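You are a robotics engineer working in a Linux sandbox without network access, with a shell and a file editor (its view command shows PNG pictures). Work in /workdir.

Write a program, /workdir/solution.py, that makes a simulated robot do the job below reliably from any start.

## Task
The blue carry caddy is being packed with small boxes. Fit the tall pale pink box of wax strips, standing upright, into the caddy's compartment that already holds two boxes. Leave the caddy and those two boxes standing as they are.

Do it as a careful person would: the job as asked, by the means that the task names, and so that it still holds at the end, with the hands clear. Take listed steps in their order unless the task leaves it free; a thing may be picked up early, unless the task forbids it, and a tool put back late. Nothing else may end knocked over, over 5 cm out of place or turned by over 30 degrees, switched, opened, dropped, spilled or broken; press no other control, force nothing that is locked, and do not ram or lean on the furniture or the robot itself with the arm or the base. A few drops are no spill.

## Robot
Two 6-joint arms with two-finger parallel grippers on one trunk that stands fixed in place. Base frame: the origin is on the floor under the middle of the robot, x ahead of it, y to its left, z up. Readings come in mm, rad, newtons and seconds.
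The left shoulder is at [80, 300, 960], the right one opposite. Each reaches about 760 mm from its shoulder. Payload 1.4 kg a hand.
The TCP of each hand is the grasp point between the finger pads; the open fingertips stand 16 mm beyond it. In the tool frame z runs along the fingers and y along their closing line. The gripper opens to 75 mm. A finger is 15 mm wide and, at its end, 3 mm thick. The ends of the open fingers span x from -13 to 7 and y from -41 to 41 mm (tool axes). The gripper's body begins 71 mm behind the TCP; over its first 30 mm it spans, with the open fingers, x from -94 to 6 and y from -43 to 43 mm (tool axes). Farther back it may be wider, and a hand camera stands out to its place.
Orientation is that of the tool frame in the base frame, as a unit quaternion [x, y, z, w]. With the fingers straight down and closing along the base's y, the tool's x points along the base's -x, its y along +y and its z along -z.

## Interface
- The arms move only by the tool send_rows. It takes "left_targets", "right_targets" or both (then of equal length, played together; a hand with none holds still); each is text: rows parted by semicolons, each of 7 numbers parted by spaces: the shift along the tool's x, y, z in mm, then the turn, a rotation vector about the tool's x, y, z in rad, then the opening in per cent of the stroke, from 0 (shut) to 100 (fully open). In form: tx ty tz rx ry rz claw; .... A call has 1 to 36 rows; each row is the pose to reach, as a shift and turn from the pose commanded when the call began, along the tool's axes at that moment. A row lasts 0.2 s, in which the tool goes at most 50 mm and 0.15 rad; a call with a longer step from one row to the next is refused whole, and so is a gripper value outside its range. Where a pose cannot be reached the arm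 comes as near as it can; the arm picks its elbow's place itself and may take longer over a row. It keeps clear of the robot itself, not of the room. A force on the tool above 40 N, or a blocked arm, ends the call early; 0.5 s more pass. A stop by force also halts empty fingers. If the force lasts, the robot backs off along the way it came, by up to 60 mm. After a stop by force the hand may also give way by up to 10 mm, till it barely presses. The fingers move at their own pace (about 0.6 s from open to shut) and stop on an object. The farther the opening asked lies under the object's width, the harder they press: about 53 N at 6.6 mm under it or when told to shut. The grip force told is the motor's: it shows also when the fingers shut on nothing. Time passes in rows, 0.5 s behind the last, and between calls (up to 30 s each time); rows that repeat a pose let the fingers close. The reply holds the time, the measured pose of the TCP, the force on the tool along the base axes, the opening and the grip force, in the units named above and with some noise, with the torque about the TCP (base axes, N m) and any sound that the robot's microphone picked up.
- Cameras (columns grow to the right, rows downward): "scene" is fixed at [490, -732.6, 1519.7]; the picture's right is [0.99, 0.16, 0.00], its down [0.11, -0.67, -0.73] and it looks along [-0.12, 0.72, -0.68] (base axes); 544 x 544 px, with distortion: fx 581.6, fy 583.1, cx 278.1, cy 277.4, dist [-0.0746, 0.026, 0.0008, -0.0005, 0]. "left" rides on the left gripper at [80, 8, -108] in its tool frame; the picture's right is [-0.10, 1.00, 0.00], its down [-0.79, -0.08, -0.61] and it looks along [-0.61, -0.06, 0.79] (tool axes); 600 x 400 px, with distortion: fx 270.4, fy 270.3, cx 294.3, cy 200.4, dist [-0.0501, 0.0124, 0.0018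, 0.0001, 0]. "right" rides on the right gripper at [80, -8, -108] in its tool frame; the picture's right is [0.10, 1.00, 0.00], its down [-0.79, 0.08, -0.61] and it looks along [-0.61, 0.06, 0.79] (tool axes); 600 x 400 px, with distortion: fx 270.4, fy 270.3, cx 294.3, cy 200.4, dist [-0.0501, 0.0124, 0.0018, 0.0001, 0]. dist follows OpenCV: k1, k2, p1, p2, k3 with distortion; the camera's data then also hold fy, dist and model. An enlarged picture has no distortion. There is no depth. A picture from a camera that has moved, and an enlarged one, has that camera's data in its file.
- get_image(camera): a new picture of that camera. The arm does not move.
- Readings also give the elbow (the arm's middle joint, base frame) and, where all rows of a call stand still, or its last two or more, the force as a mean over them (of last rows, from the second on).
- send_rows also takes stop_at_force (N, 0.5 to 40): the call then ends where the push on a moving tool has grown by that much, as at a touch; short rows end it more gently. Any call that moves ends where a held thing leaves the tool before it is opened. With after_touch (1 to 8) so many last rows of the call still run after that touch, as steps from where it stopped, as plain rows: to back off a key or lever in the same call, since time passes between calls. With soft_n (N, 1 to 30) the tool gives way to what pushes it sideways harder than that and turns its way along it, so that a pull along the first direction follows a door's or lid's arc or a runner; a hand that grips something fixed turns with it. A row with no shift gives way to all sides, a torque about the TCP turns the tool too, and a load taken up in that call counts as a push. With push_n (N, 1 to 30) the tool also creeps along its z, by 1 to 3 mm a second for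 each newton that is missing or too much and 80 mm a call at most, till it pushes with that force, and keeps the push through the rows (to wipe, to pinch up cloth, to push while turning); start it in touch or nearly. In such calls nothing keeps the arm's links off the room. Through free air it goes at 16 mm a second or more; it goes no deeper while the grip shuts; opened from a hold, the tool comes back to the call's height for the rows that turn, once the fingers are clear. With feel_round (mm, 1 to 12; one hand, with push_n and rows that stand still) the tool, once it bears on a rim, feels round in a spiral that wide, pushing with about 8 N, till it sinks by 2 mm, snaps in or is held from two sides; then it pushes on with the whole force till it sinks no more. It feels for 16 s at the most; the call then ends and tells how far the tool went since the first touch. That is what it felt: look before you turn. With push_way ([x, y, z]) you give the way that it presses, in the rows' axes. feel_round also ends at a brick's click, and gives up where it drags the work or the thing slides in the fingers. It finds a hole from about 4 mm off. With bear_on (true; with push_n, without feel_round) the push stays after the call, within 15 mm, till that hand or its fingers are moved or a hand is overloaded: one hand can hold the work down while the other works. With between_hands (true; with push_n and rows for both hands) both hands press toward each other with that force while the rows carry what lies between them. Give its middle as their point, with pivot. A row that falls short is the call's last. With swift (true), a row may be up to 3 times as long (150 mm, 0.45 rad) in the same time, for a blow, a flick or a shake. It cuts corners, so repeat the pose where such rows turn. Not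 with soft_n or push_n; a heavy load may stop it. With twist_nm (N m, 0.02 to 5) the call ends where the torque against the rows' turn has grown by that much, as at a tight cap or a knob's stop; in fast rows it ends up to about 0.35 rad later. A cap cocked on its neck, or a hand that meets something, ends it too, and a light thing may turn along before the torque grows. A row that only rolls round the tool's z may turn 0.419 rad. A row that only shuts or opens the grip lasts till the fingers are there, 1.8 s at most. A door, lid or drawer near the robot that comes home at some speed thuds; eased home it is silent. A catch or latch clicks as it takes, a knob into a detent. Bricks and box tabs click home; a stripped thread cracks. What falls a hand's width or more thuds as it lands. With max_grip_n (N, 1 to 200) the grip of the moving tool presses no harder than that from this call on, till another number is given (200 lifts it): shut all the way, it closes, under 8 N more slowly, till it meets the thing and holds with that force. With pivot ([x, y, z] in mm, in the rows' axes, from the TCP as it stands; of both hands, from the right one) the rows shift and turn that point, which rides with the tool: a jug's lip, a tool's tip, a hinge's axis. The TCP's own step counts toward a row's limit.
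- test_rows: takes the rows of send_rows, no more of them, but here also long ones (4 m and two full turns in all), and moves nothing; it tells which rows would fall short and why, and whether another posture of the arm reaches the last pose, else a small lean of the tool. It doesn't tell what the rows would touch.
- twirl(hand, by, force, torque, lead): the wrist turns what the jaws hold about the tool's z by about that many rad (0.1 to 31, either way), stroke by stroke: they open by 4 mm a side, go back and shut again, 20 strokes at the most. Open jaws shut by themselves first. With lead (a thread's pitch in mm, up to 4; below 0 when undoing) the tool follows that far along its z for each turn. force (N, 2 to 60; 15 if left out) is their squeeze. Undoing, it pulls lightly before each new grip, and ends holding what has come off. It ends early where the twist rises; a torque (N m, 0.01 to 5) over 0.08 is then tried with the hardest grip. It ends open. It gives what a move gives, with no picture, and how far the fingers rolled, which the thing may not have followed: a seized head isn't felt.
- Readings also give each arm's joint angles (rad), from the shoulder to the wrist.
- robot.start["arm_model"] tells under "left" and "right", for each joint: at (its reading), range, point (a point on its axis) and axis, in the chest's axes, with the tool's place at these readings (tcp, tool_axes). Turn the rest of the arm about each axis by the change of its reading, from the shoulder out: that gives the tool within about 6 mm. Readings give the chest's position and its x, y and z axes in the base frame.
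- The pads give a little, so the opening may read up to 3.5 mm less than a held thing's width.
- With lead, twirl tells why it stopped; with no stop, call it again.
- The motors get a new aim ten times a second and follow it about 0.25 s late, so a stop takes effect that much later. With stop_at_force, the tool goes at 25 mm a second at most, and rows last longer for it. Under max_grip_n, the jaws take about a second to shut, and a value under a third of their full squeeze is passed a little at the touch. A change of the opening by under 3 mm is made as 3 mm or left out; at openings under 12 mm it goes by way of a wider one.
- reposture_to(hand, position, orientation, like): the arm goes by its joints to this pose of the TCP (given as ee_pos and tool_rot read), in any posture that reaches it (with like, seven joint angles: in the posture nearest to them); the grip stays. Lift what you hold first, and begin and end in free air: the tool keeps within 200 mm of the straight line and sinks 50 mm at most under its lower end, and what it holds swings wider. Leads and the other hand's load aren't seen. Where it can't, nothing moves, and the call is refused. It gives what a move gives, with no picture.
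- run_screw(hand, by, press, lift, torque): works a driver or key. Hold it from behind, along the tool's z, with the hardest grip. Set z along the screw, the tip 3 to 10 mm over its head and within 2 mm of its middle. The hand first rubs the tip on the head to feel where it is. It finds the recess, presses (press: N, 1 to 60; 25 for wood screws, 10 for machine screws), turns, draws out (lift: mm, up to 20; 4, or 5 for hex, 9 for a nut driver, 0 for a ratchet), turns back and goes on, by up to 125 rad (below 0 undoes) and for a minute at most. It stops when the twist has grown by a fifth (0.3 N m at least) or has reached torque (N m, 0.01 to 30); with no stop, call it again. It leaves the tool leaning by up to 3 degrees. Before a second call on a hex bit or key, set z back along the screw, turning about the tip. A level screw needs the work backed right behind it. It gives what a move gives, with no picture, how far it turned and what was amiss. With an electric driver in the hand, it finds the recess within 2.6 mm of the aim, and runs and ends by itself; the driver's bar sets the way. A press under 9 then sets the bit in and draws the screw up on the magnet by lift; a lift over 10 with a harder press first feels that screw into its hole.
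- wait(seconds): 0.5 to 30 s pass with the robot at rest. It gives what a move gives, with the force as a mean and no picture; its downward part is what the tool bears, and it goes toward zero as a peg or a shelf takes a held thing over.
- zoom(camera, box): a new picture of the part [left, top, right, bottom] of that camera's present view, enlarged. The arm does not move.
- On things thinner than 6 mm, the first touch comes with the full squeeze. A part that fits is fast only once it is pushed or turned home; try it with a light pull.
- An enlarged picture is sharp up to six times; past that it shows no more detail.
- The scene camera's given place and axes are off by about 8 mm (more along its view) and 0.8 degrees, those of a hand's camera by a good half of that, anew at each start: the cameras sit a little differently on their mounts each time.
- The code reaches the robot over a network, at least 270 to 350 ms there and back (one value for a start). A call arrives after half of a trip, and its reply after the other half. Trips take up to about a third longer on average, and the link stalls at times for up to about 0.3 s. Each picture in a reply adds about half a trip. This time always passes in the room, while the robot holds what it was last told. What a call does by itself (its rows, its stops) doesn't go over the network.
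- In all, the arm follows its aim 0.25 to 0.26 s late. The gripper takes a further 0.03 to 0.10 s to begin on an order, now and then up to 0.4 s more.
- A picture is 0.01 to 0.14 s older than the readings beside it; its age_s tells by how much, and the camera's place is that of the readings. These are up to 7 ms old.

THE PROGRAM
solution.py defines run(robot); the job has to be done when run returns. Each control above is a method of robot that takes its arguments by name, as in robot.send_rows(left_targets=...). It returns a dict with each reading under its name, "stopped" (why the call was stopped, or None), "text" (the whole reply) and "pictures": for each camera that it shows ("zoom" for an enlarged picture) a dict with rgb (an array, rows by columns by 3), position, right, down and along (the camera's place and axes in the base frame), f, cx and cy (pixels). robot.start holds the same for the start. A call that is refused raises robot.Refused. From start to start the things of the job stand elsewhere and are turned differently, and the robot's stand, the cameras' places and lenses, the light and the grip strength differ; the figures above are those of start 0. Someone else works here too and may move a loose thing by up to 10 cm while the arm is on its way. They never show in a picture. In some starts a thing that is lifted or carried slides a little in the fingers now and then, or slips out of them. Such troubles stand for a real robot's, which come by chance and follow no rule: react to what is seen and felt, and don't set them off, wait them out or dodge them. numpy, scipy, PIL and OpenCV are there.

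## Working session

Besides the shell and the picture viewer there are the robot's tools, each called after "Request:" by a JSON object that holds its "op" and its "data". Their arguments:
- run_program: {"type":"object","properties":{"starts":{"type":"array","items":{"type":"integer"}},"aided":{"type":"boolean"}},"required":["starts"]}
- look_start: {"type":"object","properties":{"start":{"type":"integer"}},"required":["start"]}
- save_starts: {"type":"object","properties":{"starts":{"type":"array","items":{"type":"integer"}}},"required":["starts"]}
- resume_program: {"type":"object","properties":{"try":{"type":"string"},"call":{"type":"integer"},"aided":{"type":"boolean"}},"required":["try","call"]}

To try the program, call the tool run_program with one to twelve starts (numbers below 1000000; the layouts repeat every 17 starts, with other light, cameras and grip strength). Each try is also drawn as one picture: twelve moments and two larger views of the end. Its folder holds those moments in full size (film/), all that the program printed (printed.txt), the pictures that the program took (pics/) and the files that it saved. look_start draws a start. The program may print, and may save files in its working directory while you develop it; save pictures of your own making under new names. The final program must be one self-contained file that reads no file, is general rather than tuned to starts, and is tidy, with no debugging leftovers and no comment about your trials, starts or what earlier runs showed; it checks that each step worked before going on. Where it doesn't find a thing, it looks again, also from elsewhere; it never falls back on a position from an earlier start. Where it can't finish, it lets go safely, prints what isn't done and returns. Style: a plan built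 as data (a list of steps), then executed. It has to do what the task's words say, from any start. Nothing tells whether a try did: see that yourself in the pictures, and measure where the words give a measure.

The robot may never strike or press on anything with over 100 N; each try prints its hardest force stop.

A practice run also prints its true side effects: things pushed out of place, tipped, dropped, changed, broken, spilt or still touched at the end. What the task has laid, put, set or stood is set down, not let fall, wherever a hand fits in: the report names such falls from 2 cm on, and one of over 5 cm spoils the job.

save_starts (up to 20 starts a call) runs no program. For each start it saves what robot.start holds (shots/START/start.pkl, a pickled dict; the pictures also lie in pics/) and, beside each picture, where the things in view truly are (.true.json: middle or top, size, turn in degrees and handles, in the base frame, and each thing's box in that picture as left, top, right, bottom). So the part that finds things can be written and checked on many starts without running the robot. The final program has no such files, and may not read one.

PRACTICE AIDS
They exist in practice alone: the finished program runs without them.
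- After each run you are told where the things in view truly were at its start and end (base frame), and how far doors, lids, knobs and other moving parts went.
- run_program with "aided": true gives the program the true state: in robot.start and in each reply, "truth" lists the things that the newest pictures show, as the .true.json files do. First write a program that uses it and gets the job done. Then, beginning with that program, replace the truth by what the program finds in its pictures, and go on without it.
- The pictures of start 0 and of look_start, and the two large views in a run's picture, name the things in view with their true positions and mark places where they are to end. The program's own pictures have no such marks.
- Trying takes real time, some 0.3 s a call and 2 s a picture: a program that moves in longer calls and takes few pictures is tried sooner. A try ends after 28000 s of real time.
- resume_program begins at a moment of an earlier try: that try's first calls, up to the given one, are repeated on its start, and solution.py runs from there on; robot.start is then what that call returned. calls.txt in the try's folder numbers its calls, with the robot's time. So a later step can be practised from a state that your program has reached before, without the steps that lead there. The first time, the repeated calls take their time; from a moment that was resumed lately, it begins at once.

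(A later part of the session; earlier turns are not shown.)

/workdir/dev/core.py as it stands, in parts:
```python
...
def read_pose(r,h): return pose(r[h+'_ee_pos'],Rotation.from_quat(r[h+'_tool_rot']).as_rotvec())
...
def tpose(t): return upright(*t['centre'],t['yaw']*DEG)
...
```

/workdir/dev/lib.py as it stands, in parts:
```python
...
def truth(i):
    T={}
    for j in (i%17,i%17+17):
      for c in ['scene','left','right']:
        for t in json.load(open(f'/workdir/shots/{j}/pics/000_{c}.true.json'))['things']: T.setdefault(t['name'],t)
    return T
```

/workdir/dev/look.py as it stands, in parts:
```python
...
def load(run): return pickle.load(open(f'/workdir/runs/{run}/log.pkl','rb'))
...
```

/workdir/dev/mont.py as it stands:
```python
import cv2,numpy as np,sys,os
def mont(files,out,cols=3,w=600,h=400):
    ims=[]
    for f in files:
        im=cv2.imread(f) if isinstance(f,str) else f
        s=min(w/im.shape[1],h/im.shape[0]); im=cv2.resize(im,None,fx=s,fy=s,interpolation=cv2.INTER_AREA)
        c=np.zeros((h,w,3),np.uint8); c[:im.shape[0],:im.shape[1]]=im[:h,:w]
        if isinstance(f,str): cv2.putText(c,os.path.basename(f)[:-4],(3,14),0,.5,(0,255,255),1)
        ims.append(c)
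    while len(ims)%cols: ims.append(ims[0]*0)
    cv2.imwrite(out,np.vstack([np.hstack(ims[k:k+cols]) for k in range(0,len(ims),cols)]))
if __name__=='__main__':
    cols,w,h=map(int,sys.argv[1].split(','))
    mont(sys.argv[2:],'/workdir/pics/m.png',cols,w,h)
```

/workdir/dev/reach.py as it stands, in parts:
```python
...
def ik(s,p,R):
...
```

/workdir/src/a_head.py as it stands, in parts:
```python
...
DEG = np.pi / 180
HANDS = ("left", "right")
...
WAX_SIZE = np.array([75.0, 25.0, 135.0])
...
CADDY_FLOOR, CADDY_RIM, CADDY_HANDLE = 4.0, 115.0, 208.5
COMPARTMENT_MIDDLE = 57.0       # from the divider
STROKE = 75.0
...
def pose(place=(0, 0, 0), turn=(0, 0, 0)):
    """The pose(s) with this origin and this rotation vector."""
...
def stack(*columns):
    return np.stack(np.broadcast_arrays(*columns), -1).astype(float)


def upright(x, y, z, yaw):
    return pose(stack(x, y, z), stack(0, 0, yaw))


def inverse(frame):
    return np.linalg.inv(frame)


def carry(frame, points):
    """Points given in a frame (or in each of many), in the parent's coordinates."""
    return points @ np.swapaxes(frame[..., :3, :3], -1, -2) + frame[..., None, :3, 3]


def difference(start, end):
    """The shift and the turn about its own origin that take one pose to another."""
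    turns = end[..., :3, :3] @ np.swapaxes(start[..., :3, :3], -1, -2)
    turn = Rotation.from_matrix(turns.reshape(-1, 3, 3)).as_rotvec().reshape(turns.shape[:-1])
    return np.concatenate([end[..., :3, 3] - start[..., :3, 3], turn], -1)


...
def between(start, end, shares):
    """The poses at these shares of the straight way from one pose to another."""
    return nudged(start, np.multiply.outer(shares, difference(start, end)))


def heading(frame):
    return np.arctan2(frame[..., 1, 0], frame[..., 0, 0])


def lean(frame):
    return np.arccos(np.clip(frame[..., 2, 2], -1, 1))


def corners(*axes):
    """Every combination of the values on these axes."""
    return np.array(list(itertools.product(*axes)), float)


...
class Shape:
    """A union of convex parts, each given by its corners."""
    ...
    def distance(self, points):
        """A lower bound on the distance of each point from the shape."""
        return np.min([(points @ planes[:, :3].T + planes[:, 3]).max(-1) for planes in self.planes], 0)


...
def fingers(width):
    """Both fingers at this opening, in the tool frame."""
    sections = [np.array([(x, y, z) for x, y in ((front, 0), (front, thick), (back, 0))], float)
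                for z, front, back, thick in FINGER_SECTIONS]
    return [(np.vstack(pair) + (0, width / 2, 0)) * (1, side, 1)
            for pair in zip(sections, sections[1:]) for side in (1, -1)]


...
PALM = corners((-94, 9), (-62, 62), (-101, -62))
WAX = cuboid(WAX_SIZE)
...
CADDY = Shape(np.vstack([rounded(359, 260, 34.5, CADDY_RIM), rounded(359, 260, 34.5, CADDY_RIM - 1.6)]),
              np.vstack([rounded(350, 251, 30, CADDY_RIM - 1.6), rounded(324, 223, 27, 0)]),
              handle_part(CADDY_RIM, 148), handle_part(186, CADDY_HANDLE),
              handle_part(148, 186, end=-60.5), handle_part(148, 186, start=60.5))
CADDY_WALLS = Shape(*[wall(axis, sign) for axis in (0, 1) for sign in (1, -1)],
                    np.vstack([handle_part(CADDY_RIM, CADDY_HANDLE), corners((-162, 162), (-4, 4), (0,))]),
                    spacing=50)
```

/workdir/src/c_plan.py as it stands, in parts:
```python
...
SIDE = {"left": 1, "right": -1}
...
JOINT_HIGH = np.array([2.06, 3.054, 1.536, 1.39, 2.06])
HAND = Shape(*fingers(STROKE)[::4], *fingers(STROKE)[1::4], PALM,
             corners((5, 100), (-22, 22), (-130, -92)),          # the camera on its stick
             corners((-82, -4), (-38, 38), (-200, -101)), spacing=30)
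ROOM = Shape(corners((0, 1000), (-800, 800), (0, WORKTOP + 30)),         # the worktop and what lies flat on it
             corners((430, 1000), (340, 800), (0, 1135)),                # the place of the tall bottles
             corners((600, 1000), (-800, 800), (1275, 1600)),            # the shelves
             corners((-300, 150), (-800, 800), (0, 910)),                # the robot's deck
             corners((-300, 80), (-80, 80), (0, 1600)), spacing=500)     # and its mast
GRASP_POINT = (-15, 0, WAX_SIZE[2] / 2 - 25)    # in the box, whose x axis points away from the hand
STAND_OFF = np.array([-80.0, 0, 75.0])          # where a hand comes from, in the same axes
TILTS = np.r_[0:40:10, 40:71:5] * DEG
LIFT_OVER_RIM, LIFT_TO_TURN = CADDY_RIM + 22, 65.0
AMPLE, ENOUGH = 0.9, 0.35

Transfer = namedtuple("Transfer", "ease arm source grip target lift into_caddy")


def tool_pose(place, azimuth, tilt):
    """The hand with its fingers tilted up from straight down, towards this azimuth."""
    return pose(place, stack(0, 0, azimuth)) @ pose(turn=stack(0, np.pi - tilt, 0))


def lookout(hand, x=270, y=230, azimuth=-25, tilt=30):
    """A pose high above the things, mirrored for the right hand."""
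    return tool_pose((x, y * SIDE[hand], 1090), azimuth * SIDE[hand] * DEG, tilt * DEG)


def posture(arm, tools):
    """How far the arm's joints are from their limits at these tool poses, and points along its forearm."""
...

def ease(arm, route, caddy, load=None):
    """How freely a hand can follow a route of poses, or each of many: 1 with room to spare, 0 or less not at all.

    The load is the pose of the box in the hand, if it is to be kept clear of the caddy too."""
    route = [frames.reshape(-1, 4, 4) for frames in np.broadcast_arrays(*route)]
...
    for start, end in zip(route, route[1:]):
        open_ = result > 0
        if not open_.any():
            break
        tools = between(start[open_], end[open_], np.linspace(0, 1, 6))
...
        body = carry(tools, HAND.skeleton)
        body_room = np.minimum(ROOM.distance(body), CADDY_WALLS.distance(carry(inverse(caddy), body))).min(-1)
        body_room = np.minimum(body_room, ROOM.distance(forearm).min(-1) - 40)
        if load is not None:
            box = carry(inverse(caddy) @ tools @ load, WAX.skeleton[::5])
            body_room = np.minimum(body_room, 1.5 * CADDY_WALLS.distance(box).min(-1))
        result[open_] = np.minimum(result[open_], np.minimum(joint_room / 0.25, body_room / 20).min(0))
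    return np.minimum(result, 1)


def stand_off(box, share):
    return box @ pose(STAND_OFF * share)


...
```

```bash
cd /workdir/dev; cat > trk2.py <<'E'
from look import *
import os; os.chdir('/workdir')
from reach import ik
L=load(sys.argv[1]); a,b=int(sys.argv[2]),int(sys.argv[3]); last=L['start']; cmd={h:read_pose(last,h) for h in HANDS}
Q=lambda h,T:ik(SIDE[h],T[:3,3],T[:3,:3])
for k,(n,kw,r) in enumerate(L['calls'],1):
    if n!='send_rows': continue
    h='left' if 'left_targets' in kw else 'right'
    rows=np.array([x.split() for x in kw[h+'_targets'].split(';')],float); old=cmd[h]; cmd[h]=old@pose(rows[-1,:3],rows[-1,3:6])
    if a<=k<=b: print(k,len(rows),'q',Q(h,cmd[h]).round(2),'dq',((Q(h,cmd[h])-Q(h,old))*1000).round(),'err',((Q(h,read_pose(r,h))-Q(h,cmd[h]))*1000).round())
    last=r
E
python trk2.py 008_start20 24 40; python trk2.py 008_start21 26 38;  python trk2.py 008_start23 24 36
```

```text
24 11 q [ 0.12 -0.71  2.28  0.35  1.33 -0.08] dq [ -16.  -32. -548.  587.  -15.    2.] err [-11.  -4.  17.   2. -10.  -0.]
26 20 q [0.83 0.51 1.13 0.29 2.   0.16] dq [  710.  1225. -1154.   -61.   669.   237.] err [ -2. -15.  25.   0. -11.  -3.]
28 6 q [0.77 0.88 0.51 0.55 1.95 0.18] dq [ -59.  365. -622.  262.  -51.   23.] err [ 3. -8. 11.  1.  2. -6.]
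29 2 q [0.77 0.85 0.57 0.52 1.94 0.19] dq [ -4. -29.  66. -30. -10.   3.] err [ 1. 18. 16.  9. -2. -3.]
30 3 q [0.77 0.82 0.57 0.51 1.95 0.18] dq [  2. -28.  -0. -10.   4.  -3.] err [-1. 26. -3. 21. -6.  1.]
32 3 q [0.76 0.8  0.66 0.46 1.93 0.17] dq [-10. -19.  83. -48. -17. -10.] err [ 3. 13. 18.  9.  3.  1.]
33 2 q [0.76 0.81 0.64 0.48 1.92 0.17] dq [ -3.  11. -18.  12.  -6.  -0.] err [ 4.  3.  4. 18.  7.  2.]
34 3 q [0.76 0.83 0.65 0.47 1.92 0.17] dq [-1. 11. 12. -9. -3. -2.] err [ 4. -6. 28.  0.  7.  4.]
35 6 q [0.76 0.76 0.96 0.22 1.92 0.17] dq [   1.  -63.  308. -242.   -0.   -1.] err [ 2. 22. -8. 23. -0.  0.]
36 2 q [0.76 0.74 0.99 0.2  1.93 0.17] dq [  2. -26.  31. -20.   7.   3.] err [ -0.  29. -19.  31.  -5.  -3.]
38 7 q [ 0.77  0.74  1.22 -0.04  1.95  0.19] dq [  12.    8.  230. -249.   29.   18.] err [-4. 12. -6. 26. -6. -7.]
39 2 q [ 0.78  0.75  1.22 -0.05  1.96  0.2 ] dq [ 5.  9.  1. -1.  4.  6.] err [-4.  1.  0. 15. -6. -7.]
40 2 q [ 0.78  0.76  1.21 -0.04  1.96  0.2 ] dq [ 1. 11. -6. 10. -1.  0.] err [-4. -8.  9.  2. -4. -7.]
26 11 q [ 0.5  -0.49  2.02  0.63  1.96  0.22] dq [   8.   -8. -558.  579.    9.    4.] err [-3. -5. 15. -3. -8. -5.]
28 15 q [0.8  0.37 1.22 0.55 1.97 0.2 ] dq [ 302.  858. -801.  -88.   11.  -13.] err [ 0. -6.  8. 11.  8. 10.]
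30 6 q [0.73 0.68 0.73 0.71 1.88 0.17] dq [ -66.  313. -488.  166.  -85.  -38.] err [  3. -11.  17.   5.   9.  11.]
32 3 q [0.72 0.63 0.89 0.6  1.88 0.16] dq [  -8.  -50.  163. -115.   -4.   -1.] err [ 3. 28. -4. 24.  5.  7.]
33 3 q [0.72 0.59 0.91 0.58 1.88 0.17] dq [  1. -39.  20. -18.   4.   5.] err [ 1. 19.  5. 11. -1.  3.]
34 2 q [0.73 0.6  0.9  0.59 1.89 0.17] dq [  1.  10. -12.  15.   6.   4.] err [-0. 11. 12.  6. -5.  0.]
35 7 q [0.73 0.57 1.17 0.37 1.89 0.18] dq [   1.  -35.  263. -222.    4.    3.] err [ 3. 15. -2. 18. -7. -2.]
37 8 q [0.74 0.59 1.36 0.17 1.92 0.2 ] dq [  11.   25.  192. -202.   23.   24.] err [-1. -7. -7. 21. -2. -5.]
38 3 q [0.74 0.61 1.37 0.17 1.92 0.21] dq [ 3. 19.  9. -1. -2.  5.] err [ -4. -12.   1.  10.  -5.  -6.]
24 3 q [ 0.69  0.44  1.62  0.15  1.04 -0.34] dq [0. 0. 0. 0. 0. 0.] err [ 2. -3.  4. -7.  2.  3.]
26 11 q [ 0.68  0.44  1.09  0.67  1.04 -0.34] dq [  -5.   -1. -532.  514.   -1.   -4.] err [ 3. -9.  7.  3.  4.  2.]
28 18 q [0.53 0.28 1.29 0.61 2.   0.27] dq [-156. -165.  207.  -61.  961.  618.] err [  1. -10.  16.  -0.  -9.  -4.]
30 6 q [0.44 0.53 0.93 0.7  1.94 0.27] dq [ -85.  256. -363.   93.  -64.   -1.] err [  4. -14.  29. -13.   5.  -3.]
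32 3 q [0.45 0.5  1.05 0.61 1.94 0.28] dq [  9. -35. 123. -85.   5.   7.] err [-0. 20. -3. 20.  1. -4.]
33 3 q [0.46 0.46 1.09 0.58 1.95 0.28] dq [  6. -34.  33. -31.   7.   3.] err [-5. 19. -7. 22. -9. -5.]
34 7 q [0.46 0.44 1.33 0.37 1.96 0.28] dq [   4.  -25.  242. -215.   10.    1.] err [-3. -2. -9.  6. -2. -4.]
35 3 q [0.46 0.45 1.34 0.38 1.95 0.28] dq [-2. 16.  9. 13. -7. -1.] err [ -1. -20.  -5. -26.   8.  -4.]
36 3 q [0.46 0.47 1.33 0.41 1.94 0.28] dq [ -1.  17.  -2.  31. -10.   0.] err [ -1. -31. -12. -46.  15.  -4.]
```

```bash
cd /workdir; python - <<'E'
p='src/a_head.py'; s=open(p).read()
s=s.replace('COMPARTMENT_MIDDLE = 57.0 ','COMPARTMENT_MIDDLE = 59.0 ')
open(p,'w').write(s)
p='src/c_plan.py'; s=open(p).read()
a=s.index('GRASP_POINT'); b=s.index('def tool_pose')
s=s[:a]+'''GRASP_POINT = (-15, 0, WAX_SIZE[2] / 2 - 25)    # in the box, whose x axis points away from the hand
TILTS, RISES = corners(np.r_[0:40:10, 40:71:5] * DEG, (75, 30)).T       # of the hand, and of its way to the box
LIFT_OVER_RIM = CADDY_RIM + 26
AMPLE, ENOUGH = 0.8, 0.3

Transfer = namedtuple("Transfer", "ease arm source target grip rise lift into_caddy")


'''+s[b:]
a=s.index('def stand_off')
s=s[:a]+'''def aloof(box, back, up):
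    """The pose(s) of a box drawn back towards the hand and lifted."""
    return pose(stack(0, 0, up)) @ box @ pose(stack(-back, 0, 0))


def best_transfer(arms, box, targets, caddy, into_caddy):
    """The easiest way to carry the box to one of these poses: which hand, from which side, at which tilt."""
    grips = tool_pose(GRASP_POINT, 0, TILTS)
    lifts = np.maximum(RISES - 5, LIFT_OVER_RIM * into_caddy)
    fuss = 0.05 * np.abs(TILTS - 45 * DEG) + 0.15 * (RISES < RISES.max())
    best = Transfer(0, *[None] * 7)
    for arm in arms:
        home, ends = lookout(arm.hand), targets[:, None]
        arrivals = aloof(ends, 60 * into_caddy, lifts) @ grips
        placing = ease(arm, [arrivals, aloof(ends, 0, lifts) @ grips, ends @ grips, aloof(ends, 80, RISES) @ grips, home],
                       caddy).reshape(len(targets), -1)
        for source in (box, box @ upright(0, 0, 0, np.pi)):
            lifted = aloof(source, 0, lifts) @ grips
            scores = np.minimum(placing, ease(arm, [home, aloof(source, 80, RISES) @ grips, source @ grips, lifted], caddy))
            to, by = np.nonzero(scores - fuss > best.ease)
            if len(to):
                carrying = ease(arm, [lifted[by], arrivals[to, by]], caddy, inverse(grips[by]))
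                swing = np.abs(difference(source, targets[to])[:, 5])
                scores = np.minimum(scores[to, by], carrying) - fuss[by] - 0.02 * swing
                k = np.argmax(scores)
                if scores[k] > best.ease:
                    best = Transfer(scores[k], arm, source, targets[to[k]], grips[by[k]], RISES[by[k]], lifts[by[k]], into_caddy)
    return best


def choose_transfer(arms, box, caddy, slot, is_free):
    """Straight into the caddy if a hand can do that with ease, else first to a handier place on the worktop."""
    slots = caddy @ slot @ upright(0, 0, 0, np.arange(0, 360, 10) * DEG)
    best = best_transfer(arms, box, slots, caddy, True)
    merit = best.ease + 0.4 * (best.ease > ENOUGH)
    towards = ((caddy @ slot)[:3, 3] - box[:3, 3]) * (1, 1, 0)
    for shift, turn in itertools.product((0, 40, 80, 120), (0, 30, -30, 60, -60, 90)):
        if merit > AMPLE - shift / 400:
            break
        place = pose(towards * shift / np.linalg.norm(towards)) @ box @ upright(0, 0, 0, turn * DEG)
        if CADDY.distance(carry(inverse(caddy) @ place, WAX.skeleton)).min() < 15 or not is_free(place):
            continue
        first = best_transfer(arms, box, place @ upright(0, 0, 0, np.array([0, np.pi])), caddy, False)
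        if first.ease - shift / 1000 > merit:
            second = best_transfer(arms, place, slots, caddy, True).ease
            both = min(first.ease, second) + 0.1 * second - shift / 1000
            if both > merit:
                best, merit = first, both
    return best, merit
'''
s=s.replace('''        body_room = np.minimum(body_room, ROOM.distance(forearm).min(-1) - 40)
''','''        body_room = np.minimum(body_room, ROOM.distance(forearm).min(-1) - 40)
''')
open(p,'w').write(s)
E
cat > dev/t4.py <<'E'
from core import *
import time
arms=[types.SimpleNamespace(hand=h,offset=np.eye(4)) for h in HANDS]; slot=pose((0,-59,71.5))
d=lambda b:'%.2f %s'%(b.ease,b.arm and (b.arm.hand[0],round(heading(b.source)/DEG),round(180-lean(b.grip)/DEG),int(b.rise),round(heading(b.target)/DEG),'in' if b.into_caddy else (b.target-b.source)[:2,3].round().tolist()))
for i in range(17):
    T=truth(i); box=tpose(T['wax strips box']); caddy=upright(*T['carry caddy']['centre'][:2],850,-np.pi/2); t0=time.time()
    b,m=choose_transfer(arms,box,caddy,slot,lambda p:True)
    print(i,box[:2,3],caddy[:2,3],d(b),'' if b.into_caddy or not b.arm else d(choose_transfer(arms,b.target,caddy,slot,lambda p:True)[0]),'%.1fs'%(time.time()-t0))
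E
cd dev; python t4.py
```

```text
0 [411.   9.] [ 600. -201.] 0.79 ('r', -16, 60, 75, 0, 'in')  0.4s
1 [418. 120.] [ 593. -120.] 0.75 ('r', 69, 55, 75, 0, 'in')  0.4s
2 [411.  75.] [ 562. -170.] 0.85 ('r', 26, 45, 75, 0, 'in')  0.5s
3 [368. 223.] [ 633. -120.] 0.79 ('l', -19, 45, 30, 41, [0.0, 0.0]) 0.78 ('r', 41, 60, 75, 0, 'in') 2.3s
4 [367. 199.] [597. -70.] 0.63 ('l', -3, 60, 75, -20, 'in')  0.4s
5 [540. 151.] [ 684. -170.] 0.38 ('r', 20, 70, 75, 20, 'in')  1.5s
6 [438.  98.] [ 650. -184.] 0.79 ('r', 72, 50, 75, 0, 'in')  0.3s
7 [508.  28.] [ 710. -170.] 0.70 ('r', 34, 60, 75, 0, 'in')  0.1s
8 [449.  48.] [ 550. -232.] 0.85 ('r', 29, 45, 75, 0, 'in')  0.5s
9 [435. 218.] [ 506. -120.] 0.68 ('l', 32, 55, 75, -20, 'in')  0.6s
10 [360. 231.] [494. -70.] 0.49 ('l', -69, 0, 30, -39, [0.0, 0.0]) 0.78 ('l', -39, 50, 75, -10, 'in') 4.0s
11 [457. 204.] [ 497. -120.] 0.00 None  1.7s
12 [406. 157.] [614. -70.] 0.59 ('l', -44, 60, 75, -30, 'in')  0.3s
13 [548.  89.] [ 600. -230.] 0.67 ('r', 27, 60, 75, 0, 'in')  0.4s
14 [415. 255.] [473. -70.] 0.69 ('l', -32, 55, 75, -20, 'in')  0.7s
15 [444. 120.] [ 630. -120.] 0.79 ('r', 23, 55, 75, 0, 'in')  0.3s
16 [453. 171.] [ 472. -120.] 0.70 ('l', -21, 55, 75, -20, 'in')  0.6s
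```

```bash
cd /workdir/dev; cat > t5.py <<'E'
from core import *
arms=[types.SimpleNamespace(hand=h,offset=np.eye(4)) for h in HANDS]
i=int(sys.argv[1])
T=truth(i); box=tpose(T['wax strips box']); caddy=upright(*T['carry caddy']['centre'][:2],850,-np.pi/2)
for a in arms:
  for src in (box,box@upright(0,0,0,np.pi)):
    for th in range(-60,71,15):
      g=tool_pose((-15*np.sign(th+.1),0,42.5),0,th*DEG); o=[]
      for t in (src@g,aloof(src,80*np.sign(th+.1),30)@g,aloof(src,0,25)@g,aloof(src,0,141)@g):
        j,f=posture(a,t); body=carry(t,HAND.skeleton); o.append((round(float(j),2),int(ROOM.distance(body).min()),int(CADDY_WALLS.distance(carry(inverse(caddy),body)).min()),int(ROOM.distance(f).min()-40)))
      if o[0][0]>0.02: print(a.hand,round(heading(src)/DEG),th,o)
E
python t5.py 11
```

```text
left -113 -60 [(0.06, 29, -1, 57), (-0.39, 59, 3, 76), (-0.03, 54, -1, 82), (-0.5, 118, 55, 127)]
left -113 -45 [(0.17, 56, -2, 111), (-0.21, 86, 4, 132), (0.08, 81, 4, 136), (-0.48, 111, 75, 116)]
left -113 -30 [(0.21, 63, 2, 150), (-0.09, 93, 23, 141), (0.11, 88, 26, 134), (-0.6, 103, 94, 101)]
left -113 -15 [(0.2, 62, 28, 127), (-0.02, 92, 25, 122), (0.1, 74, 44, 102), (-0.57, 80, 116, 84)]
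left -113 0 [(0.16, 21, 56, 108), (-0.02, -52, 105, 48), (0.05, 21, 81, 83), (-0.57, 57, 119, 52)]
left -113 15 [(0.06, -6, 74, 81), (-0.25, -70, 119, 7), (-0.06, -6, 95, 81), (-0.62, 28, 121, 33)]
left 67 0 [(0.14, 39, 81, 69), (0.03, 93, 28, 78), (0.03, 39, 82, 69), (-0.56, 39, 119, 27)]
left 67 15 [(0.17, 56, 57, 101), (-0.02, 92, 29, 82), (0.06, 56, 69, 76), (-0.55, 56, 118, 46)]
left 67 30 [(0.18, 62, 24, 108), (-0.11, 92, 30, 104), (0.07, 79, 49, 83), (-0.57, 73, 106, 66)]
left 67 45 [(0.13, 63, -1, 132), (-0.26, 93, 18, 125), (0.03, 88, 13, 107), (-0.63, 82, 81, 85)]
right 67 60 [(0.73, 38, -1, 133), (1.05, 68, 0, 163), (0.65, 63, 0, 133), (-0.25, 94, 73, 133)]
```

```bash
cd /workdir; python - <<'E'
p='src/c_plan.py'; s=open(p).read()
a=s.index('GRASP_POINT'); b=s.index('def tool_pose')
s=s[:a]+'''# The grasps to choose from: the hand's tilt, how far below the box's top it grips, how far behind and above
# that it waits, and how high it lifts the box to turn it.  The low ones are for a cramped wrist.
TILT, DEPTH, BACK, RISE, LIFT = np.array([(tilt * DEG, 25, 80, 75, 70) for tilt in (30, 40, 45, 50, 55, 60, 65, 70)]
                                         + [(tilt * DEG, 42, 60, 15, 28) for tilt in range(0, 61, 10)]).T
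LIFT_OVER_RIM = CADDY_RIM + 26
AMPLE, ENOUGH = 0.8, 0.3

Transfer = namedtuple("Transfer", "ease arm source target grip stand_off lift into_caddy")


'''+s[b:]
a=s.index('def ease'); b=s.index('def choose_transfer')
s=s[:a]+'''def ease(arm, route, caddy, standing=None, load=None):
    """How freely a hand can follow a route of poses, or each of many: 1 with room to spare, 0 or less not at all.

    The box may be standing at some pose, or be the load at some pose in the hand."""
    route = [frames.reshape(-1, 4, 4) for frames in np.broadcast_arrays(*route)]
    result = np.min([posture(arm, frames)[0] for frames in route], 0) / 0.25
    for start, end in zip(route, route[1:]):
        open_ = result > 0
        if not open_.any():
            break
        tools = between(start[open_], end[open_], np.linspace(0, 1, 6))
        joint_room, forearm = posture(arm, tools)
        rooms = [ROOM.distance(forearm) - 40, ROOM.distance(carry(tools, HAND.skeleton)),
                 CADDY_WALLS.distance(carry(inverse(caddy) @ tools, HAND.skeleton))]
        if standing is not None:
            rooms.append(HAND.distance(carry(inverse(tools) @ standing, WAX.skeleton[::5])))
        if load is not None:
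            rooms.append(1.5 * CADDY_WALLS.distance(carry(inverse(caddy) @ tools @ load[open_], WAX.skeleton[::5])))
        room = np.min([room.min(-1) for room in rooms], 0)
        result[open_] = np.minimum(result[open_], np.minimum(joint_room / 0.25, room / 20).min(0))
    return np.minimum(result, 1)


def aloof(box, back, up):
    """The pose(s) of a box drawn back towards the hand and lifted.  Its x axis points away from the hand."""
    return pose(stack(0, 0, up)) @ box @ pose(stack(-back, 0, 0))


def best_transfer(arms, box, targets, caddy, into_caddy):
    """The easiest way to carry the box to one of these poses: which hand, from which side, with which grasp."""
    grips = tool_pose(stack(-15, 0, WAX_SIZE[2] / 2 - DEPTH), 0, TILT)
    lifts = np.maximum(LIFT, LIFT_OVER_RIM * into_caddy)
    fuss = 0.05 * np.abs(TILT - 45 * DEG) + 0.1 * (RISE < RISE.max())
    best = Transfer(0, *[None] * 7)
    for arm in arms:
        home, ends = lookout(arm.hand), targets[:, None]
        arrivals = aloof(ends, 60 * into_caddy, lifts) @ grips
        placing = ease(arm, [arrivals, aloof(ends, 0, lifts) @ grips, ends @ grips, aloof(ends, BACK, RISE) @ grips, home],
                       caddy).reshape(len(targets), -1)
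        for source in (box, box @ upright(0, 0, 0, np.pi)):
            lifted = aloof(source, 0, lifts) @ grips
            picking = ease(arm, [home, aloof(source, BACK, RISE) @ grips, source @ grips, lifted], caddy, standing=box)
            scores = np.minimum(placing, picking)
            to, by = np.nonzero(scores - fuss > best.ease)
            if len(to):
                carrying = ease(arm, [lifted[by], arrivals[to, by]], caddy, load=inverse(grips[by]))
                swing = np.abs(difference(source, targets[to])[:, 5])
                scores = np.minimum(scores[to, by], carrying) - fuss[by] - 0.02 * swing
                score, to, by = max(zip(scores, to, by))
                if score > best.ease:
                    best = Transfer(score, arm, source, targets[to], grips[by], np.array([BACK[by], RISE[by]]),
                                    lifts[by], into_caddy)
    return best


'''+s[b:]
s=s.replace('HAND = Shape(*fingers(STROKE)[::4], *fingers(STROKE)[1::4], PALM,','HAND = Shape(*fingers(STROKE)[:4], PALM,')
open(p,'w').write(s)
E
cd dev; sed -i 's/int(b.rise)/int(b.stand_off[1])/' t4.py; python t4.py
```

```text
0 [411.   9.] [ 600. -201.] 0.69 ('r', -16, 60, 75, 0, 'in')  0.4s
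1 [418. 120.] [ 593. -120.] 0.59 ('r', 69, 60, 75, 0, 'in')  0.3s
2 [411.  75.] [ 562. -170.] 0.85 ('r', 26, 45, 75, 0, 'in')  0.4s
3 [368. 223.] [ 633. -120.] 0.76 ('l', -19, 50, 15, 41, [0.0, 0.0]) 0.69 ('r', 41, 60, 75, 0, 'in') 1.8s
4 [367. 199.] [597. -70.] 0.38 ('l', -3, 70, 75, 0, 'in')  2.3s
5 [540. 151.] [ 684. -170.] 0.37 ('r', 20, 70, 75, 0, 'in')  1.3s
6 [438.  98.] [ 650. -184.] 0.79 ('r', 72, 50, 75, 0, 'in')  0.2s
7 [508.  28.] [ 710. -170.] 0.69 ('r', 34, 60, 75, 0, 'in')  0.1s
8 [449.  48.] [ 550. -232.] 0.85 ('r', 29, 45, 75, 0, 'in')  0.5s
9 [435. 218.] [ 506. -120.] 0.50 ('l', 32, 55, 75, -20, 'in')  0.5s
10 [360. 231.] [494. -70.] 0.52 ('l', -69, 60, 15, -39, [0.0, 0.0]) 0.69 ('l', -39, 60, 75, 0, 'in') 3.5s
11 [457. 204.] [ 497. -120.] 0.23 ('l', 67, 20, 15, 37, [0.0, 0.0]) 0.60 ('r', 37, 65, 75, 0, 'in') 3.7s
12 [406. 157.] [614. -70.] 0.36 ('l', -44, 70, 75, 0, 'in')  1.8s
13 [548.  89.] [ 600. -230.] 0.67 ('r', 27, 60, 75, 0, 'in')  0.3s
14 [415. 255.] [473. -70.] 0.69 ('l', -32, 55, 75, 0, 'in')  0.6s
15 [444. 120.] [ 630. -120.] 0.76 ('r', 23, 55, 75, 0, 'in')  0.3s
16 [453. 171.] [ 472. -120.] 0.61 ('l', -21, 65, 75, 0, 'in')  0.5s
```

```bash
cd /workdir; python - <<'E'
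p='src/c_plan.py'; s=open(p).read()
s=s.replace('HAND = Shape(*fingers(STROKE)[:4], PALM,','OPEN = 64.0\nHAND = Shape(*fingers(OPEN)[:4], PALM,').replace('tilt * DEG, 25, 80','tilt * DEG, 23, 80').replace('WORKTOP + 30)),','WORKTOP + 22)),')
open(p,'w').write(s)
E
cd dev; python t4.py; cat > t6.py <<'E'
from core import *
import time
from multiprocessing import Pool
slot=pose((0,-59,71.5))
def one(k):
    rng=np.random.default_rng(k); i=k%17
    arms=[types.SimpleNamespace(hand=h,offset=pose(rng.normal(0,5,3),rng.normal(0,2*DEG,3))) for h in HANDS]
    T=truth(i); box=tpose(T['wax strips box']); caddy=upright(*T['carry caddy']['centre'][:2],850,-np.pi/2)
    moved=k>=85
    while moved:
        a=rng.uniform(0,7); r=rng.uniform(40,100); b=pose((r*np.cos(a),r*np.sin(a),0))@box@upright(0,0,0,rng.uniform(-.6,.6))
        if CADDY.distance(carry(inverse(caddy)@b,WAX.skeleton)).min()>15 and b[0,3]>330 and b[1,3]<330: box=b; break
    b,m=choose_transfer(arms,box,caddy,slot,lambda p:True)
    return k,i,box[:2,3].round(),round(heading(box)/DEG),round(float(b.ease),2),round(float(m),2),b.into_caddy
R=Pool(2).map(one,range(85+136))
for part in (R[:85],R[85:]):
    print('direct',np.mean([bool(r[-1]) for r in part]),'low:',[(r[1],*r[2].astype(int).tolist(),r[3],r[4],r[5]) for r in part if min(r[4],r[5])<.25])
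E
time OMP_NUM_THREADS=1 python t6.py
```

```text
0 [411.   9.] [ 600. -201.] 0.71 ('r', -16, 60, 75, 0, 'in')  0.5s
1 [418. 120.] [ 593. -120.] 0.79 ('r', 69, 50, 75, 0, 'in')  0.4s
2 [411.  75.] [ 562. -170.] 0.93 ('r', 26, 45, 75, 0, 'in')  0.5s
3 [368. 223.] [ 633. -120.] 0.55 ('l', -19, 50, 15, 41, [0.0, 0.0]) 0.70 ('r', 41, 60, 75, 0, 'in') 3.6s
4 [367. 199.] [597. -70.] 0.48 ('l', -3, 70, 75, 0, 'in')  0.4s
5 [540. 151.] [ 684. -170.] 0.47 ('r', 20, 70, 75, 0, 'in')  0.2s
6 [438.  98.] [ 650. -184.] 0.79 ('r', 72, 50, 75, 0, 'in')  0.3s
7 [508.  28.] [ 710. -170.] 0.70 ('r', 34, 60, 75, 0, 'in')  0.1s
8 [449.  48.] [ 550. -232.] 0.93 ('r', 29, 45, 75, 0, 'in')  0.4s
9 [435. 218.] [ 506. -120.] 0.60 ('l', 32, 55, 75, -20, 'in')  0.5s
10 [360. 231.] [494. -70.] 0.37 ('l', -69, 60, 15, -39, [0.0, 0.0]) 0.75 ('l', -39, 50, 75, -20, 'in') 3.6s
11 [457. 204.] [ 497. -120.] 0.18 ('l', 67, 30, 15, 37, [0.0, 0.0]) 0.65 ('r', 37, 65, 75, 0, 'in') 3.8s
12 [406. 157.] [614. -70.] 0.46 ('l', -44, 70, 75, 0, 'in')  0.3s
13 [548.  89.] [ 600. -230.] 0.65 ('r', 27, 65, 75, 0, 'in')  0.3s
14 [415. 255.] [473. -70.] 0.69 ('l', -32, 55, 75, 0, 'in')  0.6s
15 [444. 120.] [ 630. -120.] 0.77 ('r', 23, 55, 75, 0, 'in')  0.3s
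16 [453. 171.] [ 472. -120.] 0.70 ('l', -21, 50, 75, -30, 'in')  0.5s
direct 0.8117647058823529 low: [(11, 457, 204, -113, 0.17, 0.24), (11, 457, 204, -113, 0.18, 0.25), (11, 457, 204, -113, 0.17, 0.24), (10, 360, 231, -69, 0.23, 0.29), (11, 457, 204, -113, 0.18, 0.25), (11, 457, 204, -113, 0.18, 0.25)]
direct 0.5955882352941176 low: [(10, 335, 312, -58, 0.0, 0.0), (11, 496, 259, -83, 0.0, 0.0), (10, 438, 272, -36, 0.0, 0.0), (14, 504, 291, 115, 0.0, 0.0), (15, 537, 121, 51, 0.26, 0.09), (8, 511, 71, 50, 0.0, 0.0), (10, 434, 256, -39, 0.07, 0.07), (11, 466, 154, -82, 0.0, 0.0), (16, 520, 237, 140, 0.0, 0.0), (3, 427, 303, -42, 0.0, 0.0), (10, 410, 276, -47, 0.12, 0.13), (11, 501, 204, -82, 0.0, 0.0), (14, 499, 266, 140, 0.0, 0.0), (1, 482, 100, 35, 0.0, 0.0), (3, 427, 294, -35, 0.04, 0.04), (9, 471, 310, -179, 0.0, 0.0), (10, 382, 319, -77, 0.0, 0.0), (11, 548, 204, -102, 0.0, 0.0), (2, 429, 20, 44, 0.0, 0.0), (5, 630, 171, -130, 0.0, 0.0), (10, 354, 281, -66, 0.04, 0.12), (14, 467, 258, 134, 0.0, 0.0), (8, 408, -16, 53, 0.0, 0.0), (11, 439, 121, -110, 0.09, 0.14), (16, 516, 200, 126, 0.0, 0.0), (5, 596, 170, -131, 0.0, 0.0), (10, 439, 244, -65, 0.0, 0.0), (11, 538, 237, -80, 0.0, 0.0), (13, 630, 68, -6, 0.0, 0.0), (16, 506, 146, 178, 0.97, 0.11)]
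real	1m55.158s
user	3m37.290s
sys	0m2.784s
```

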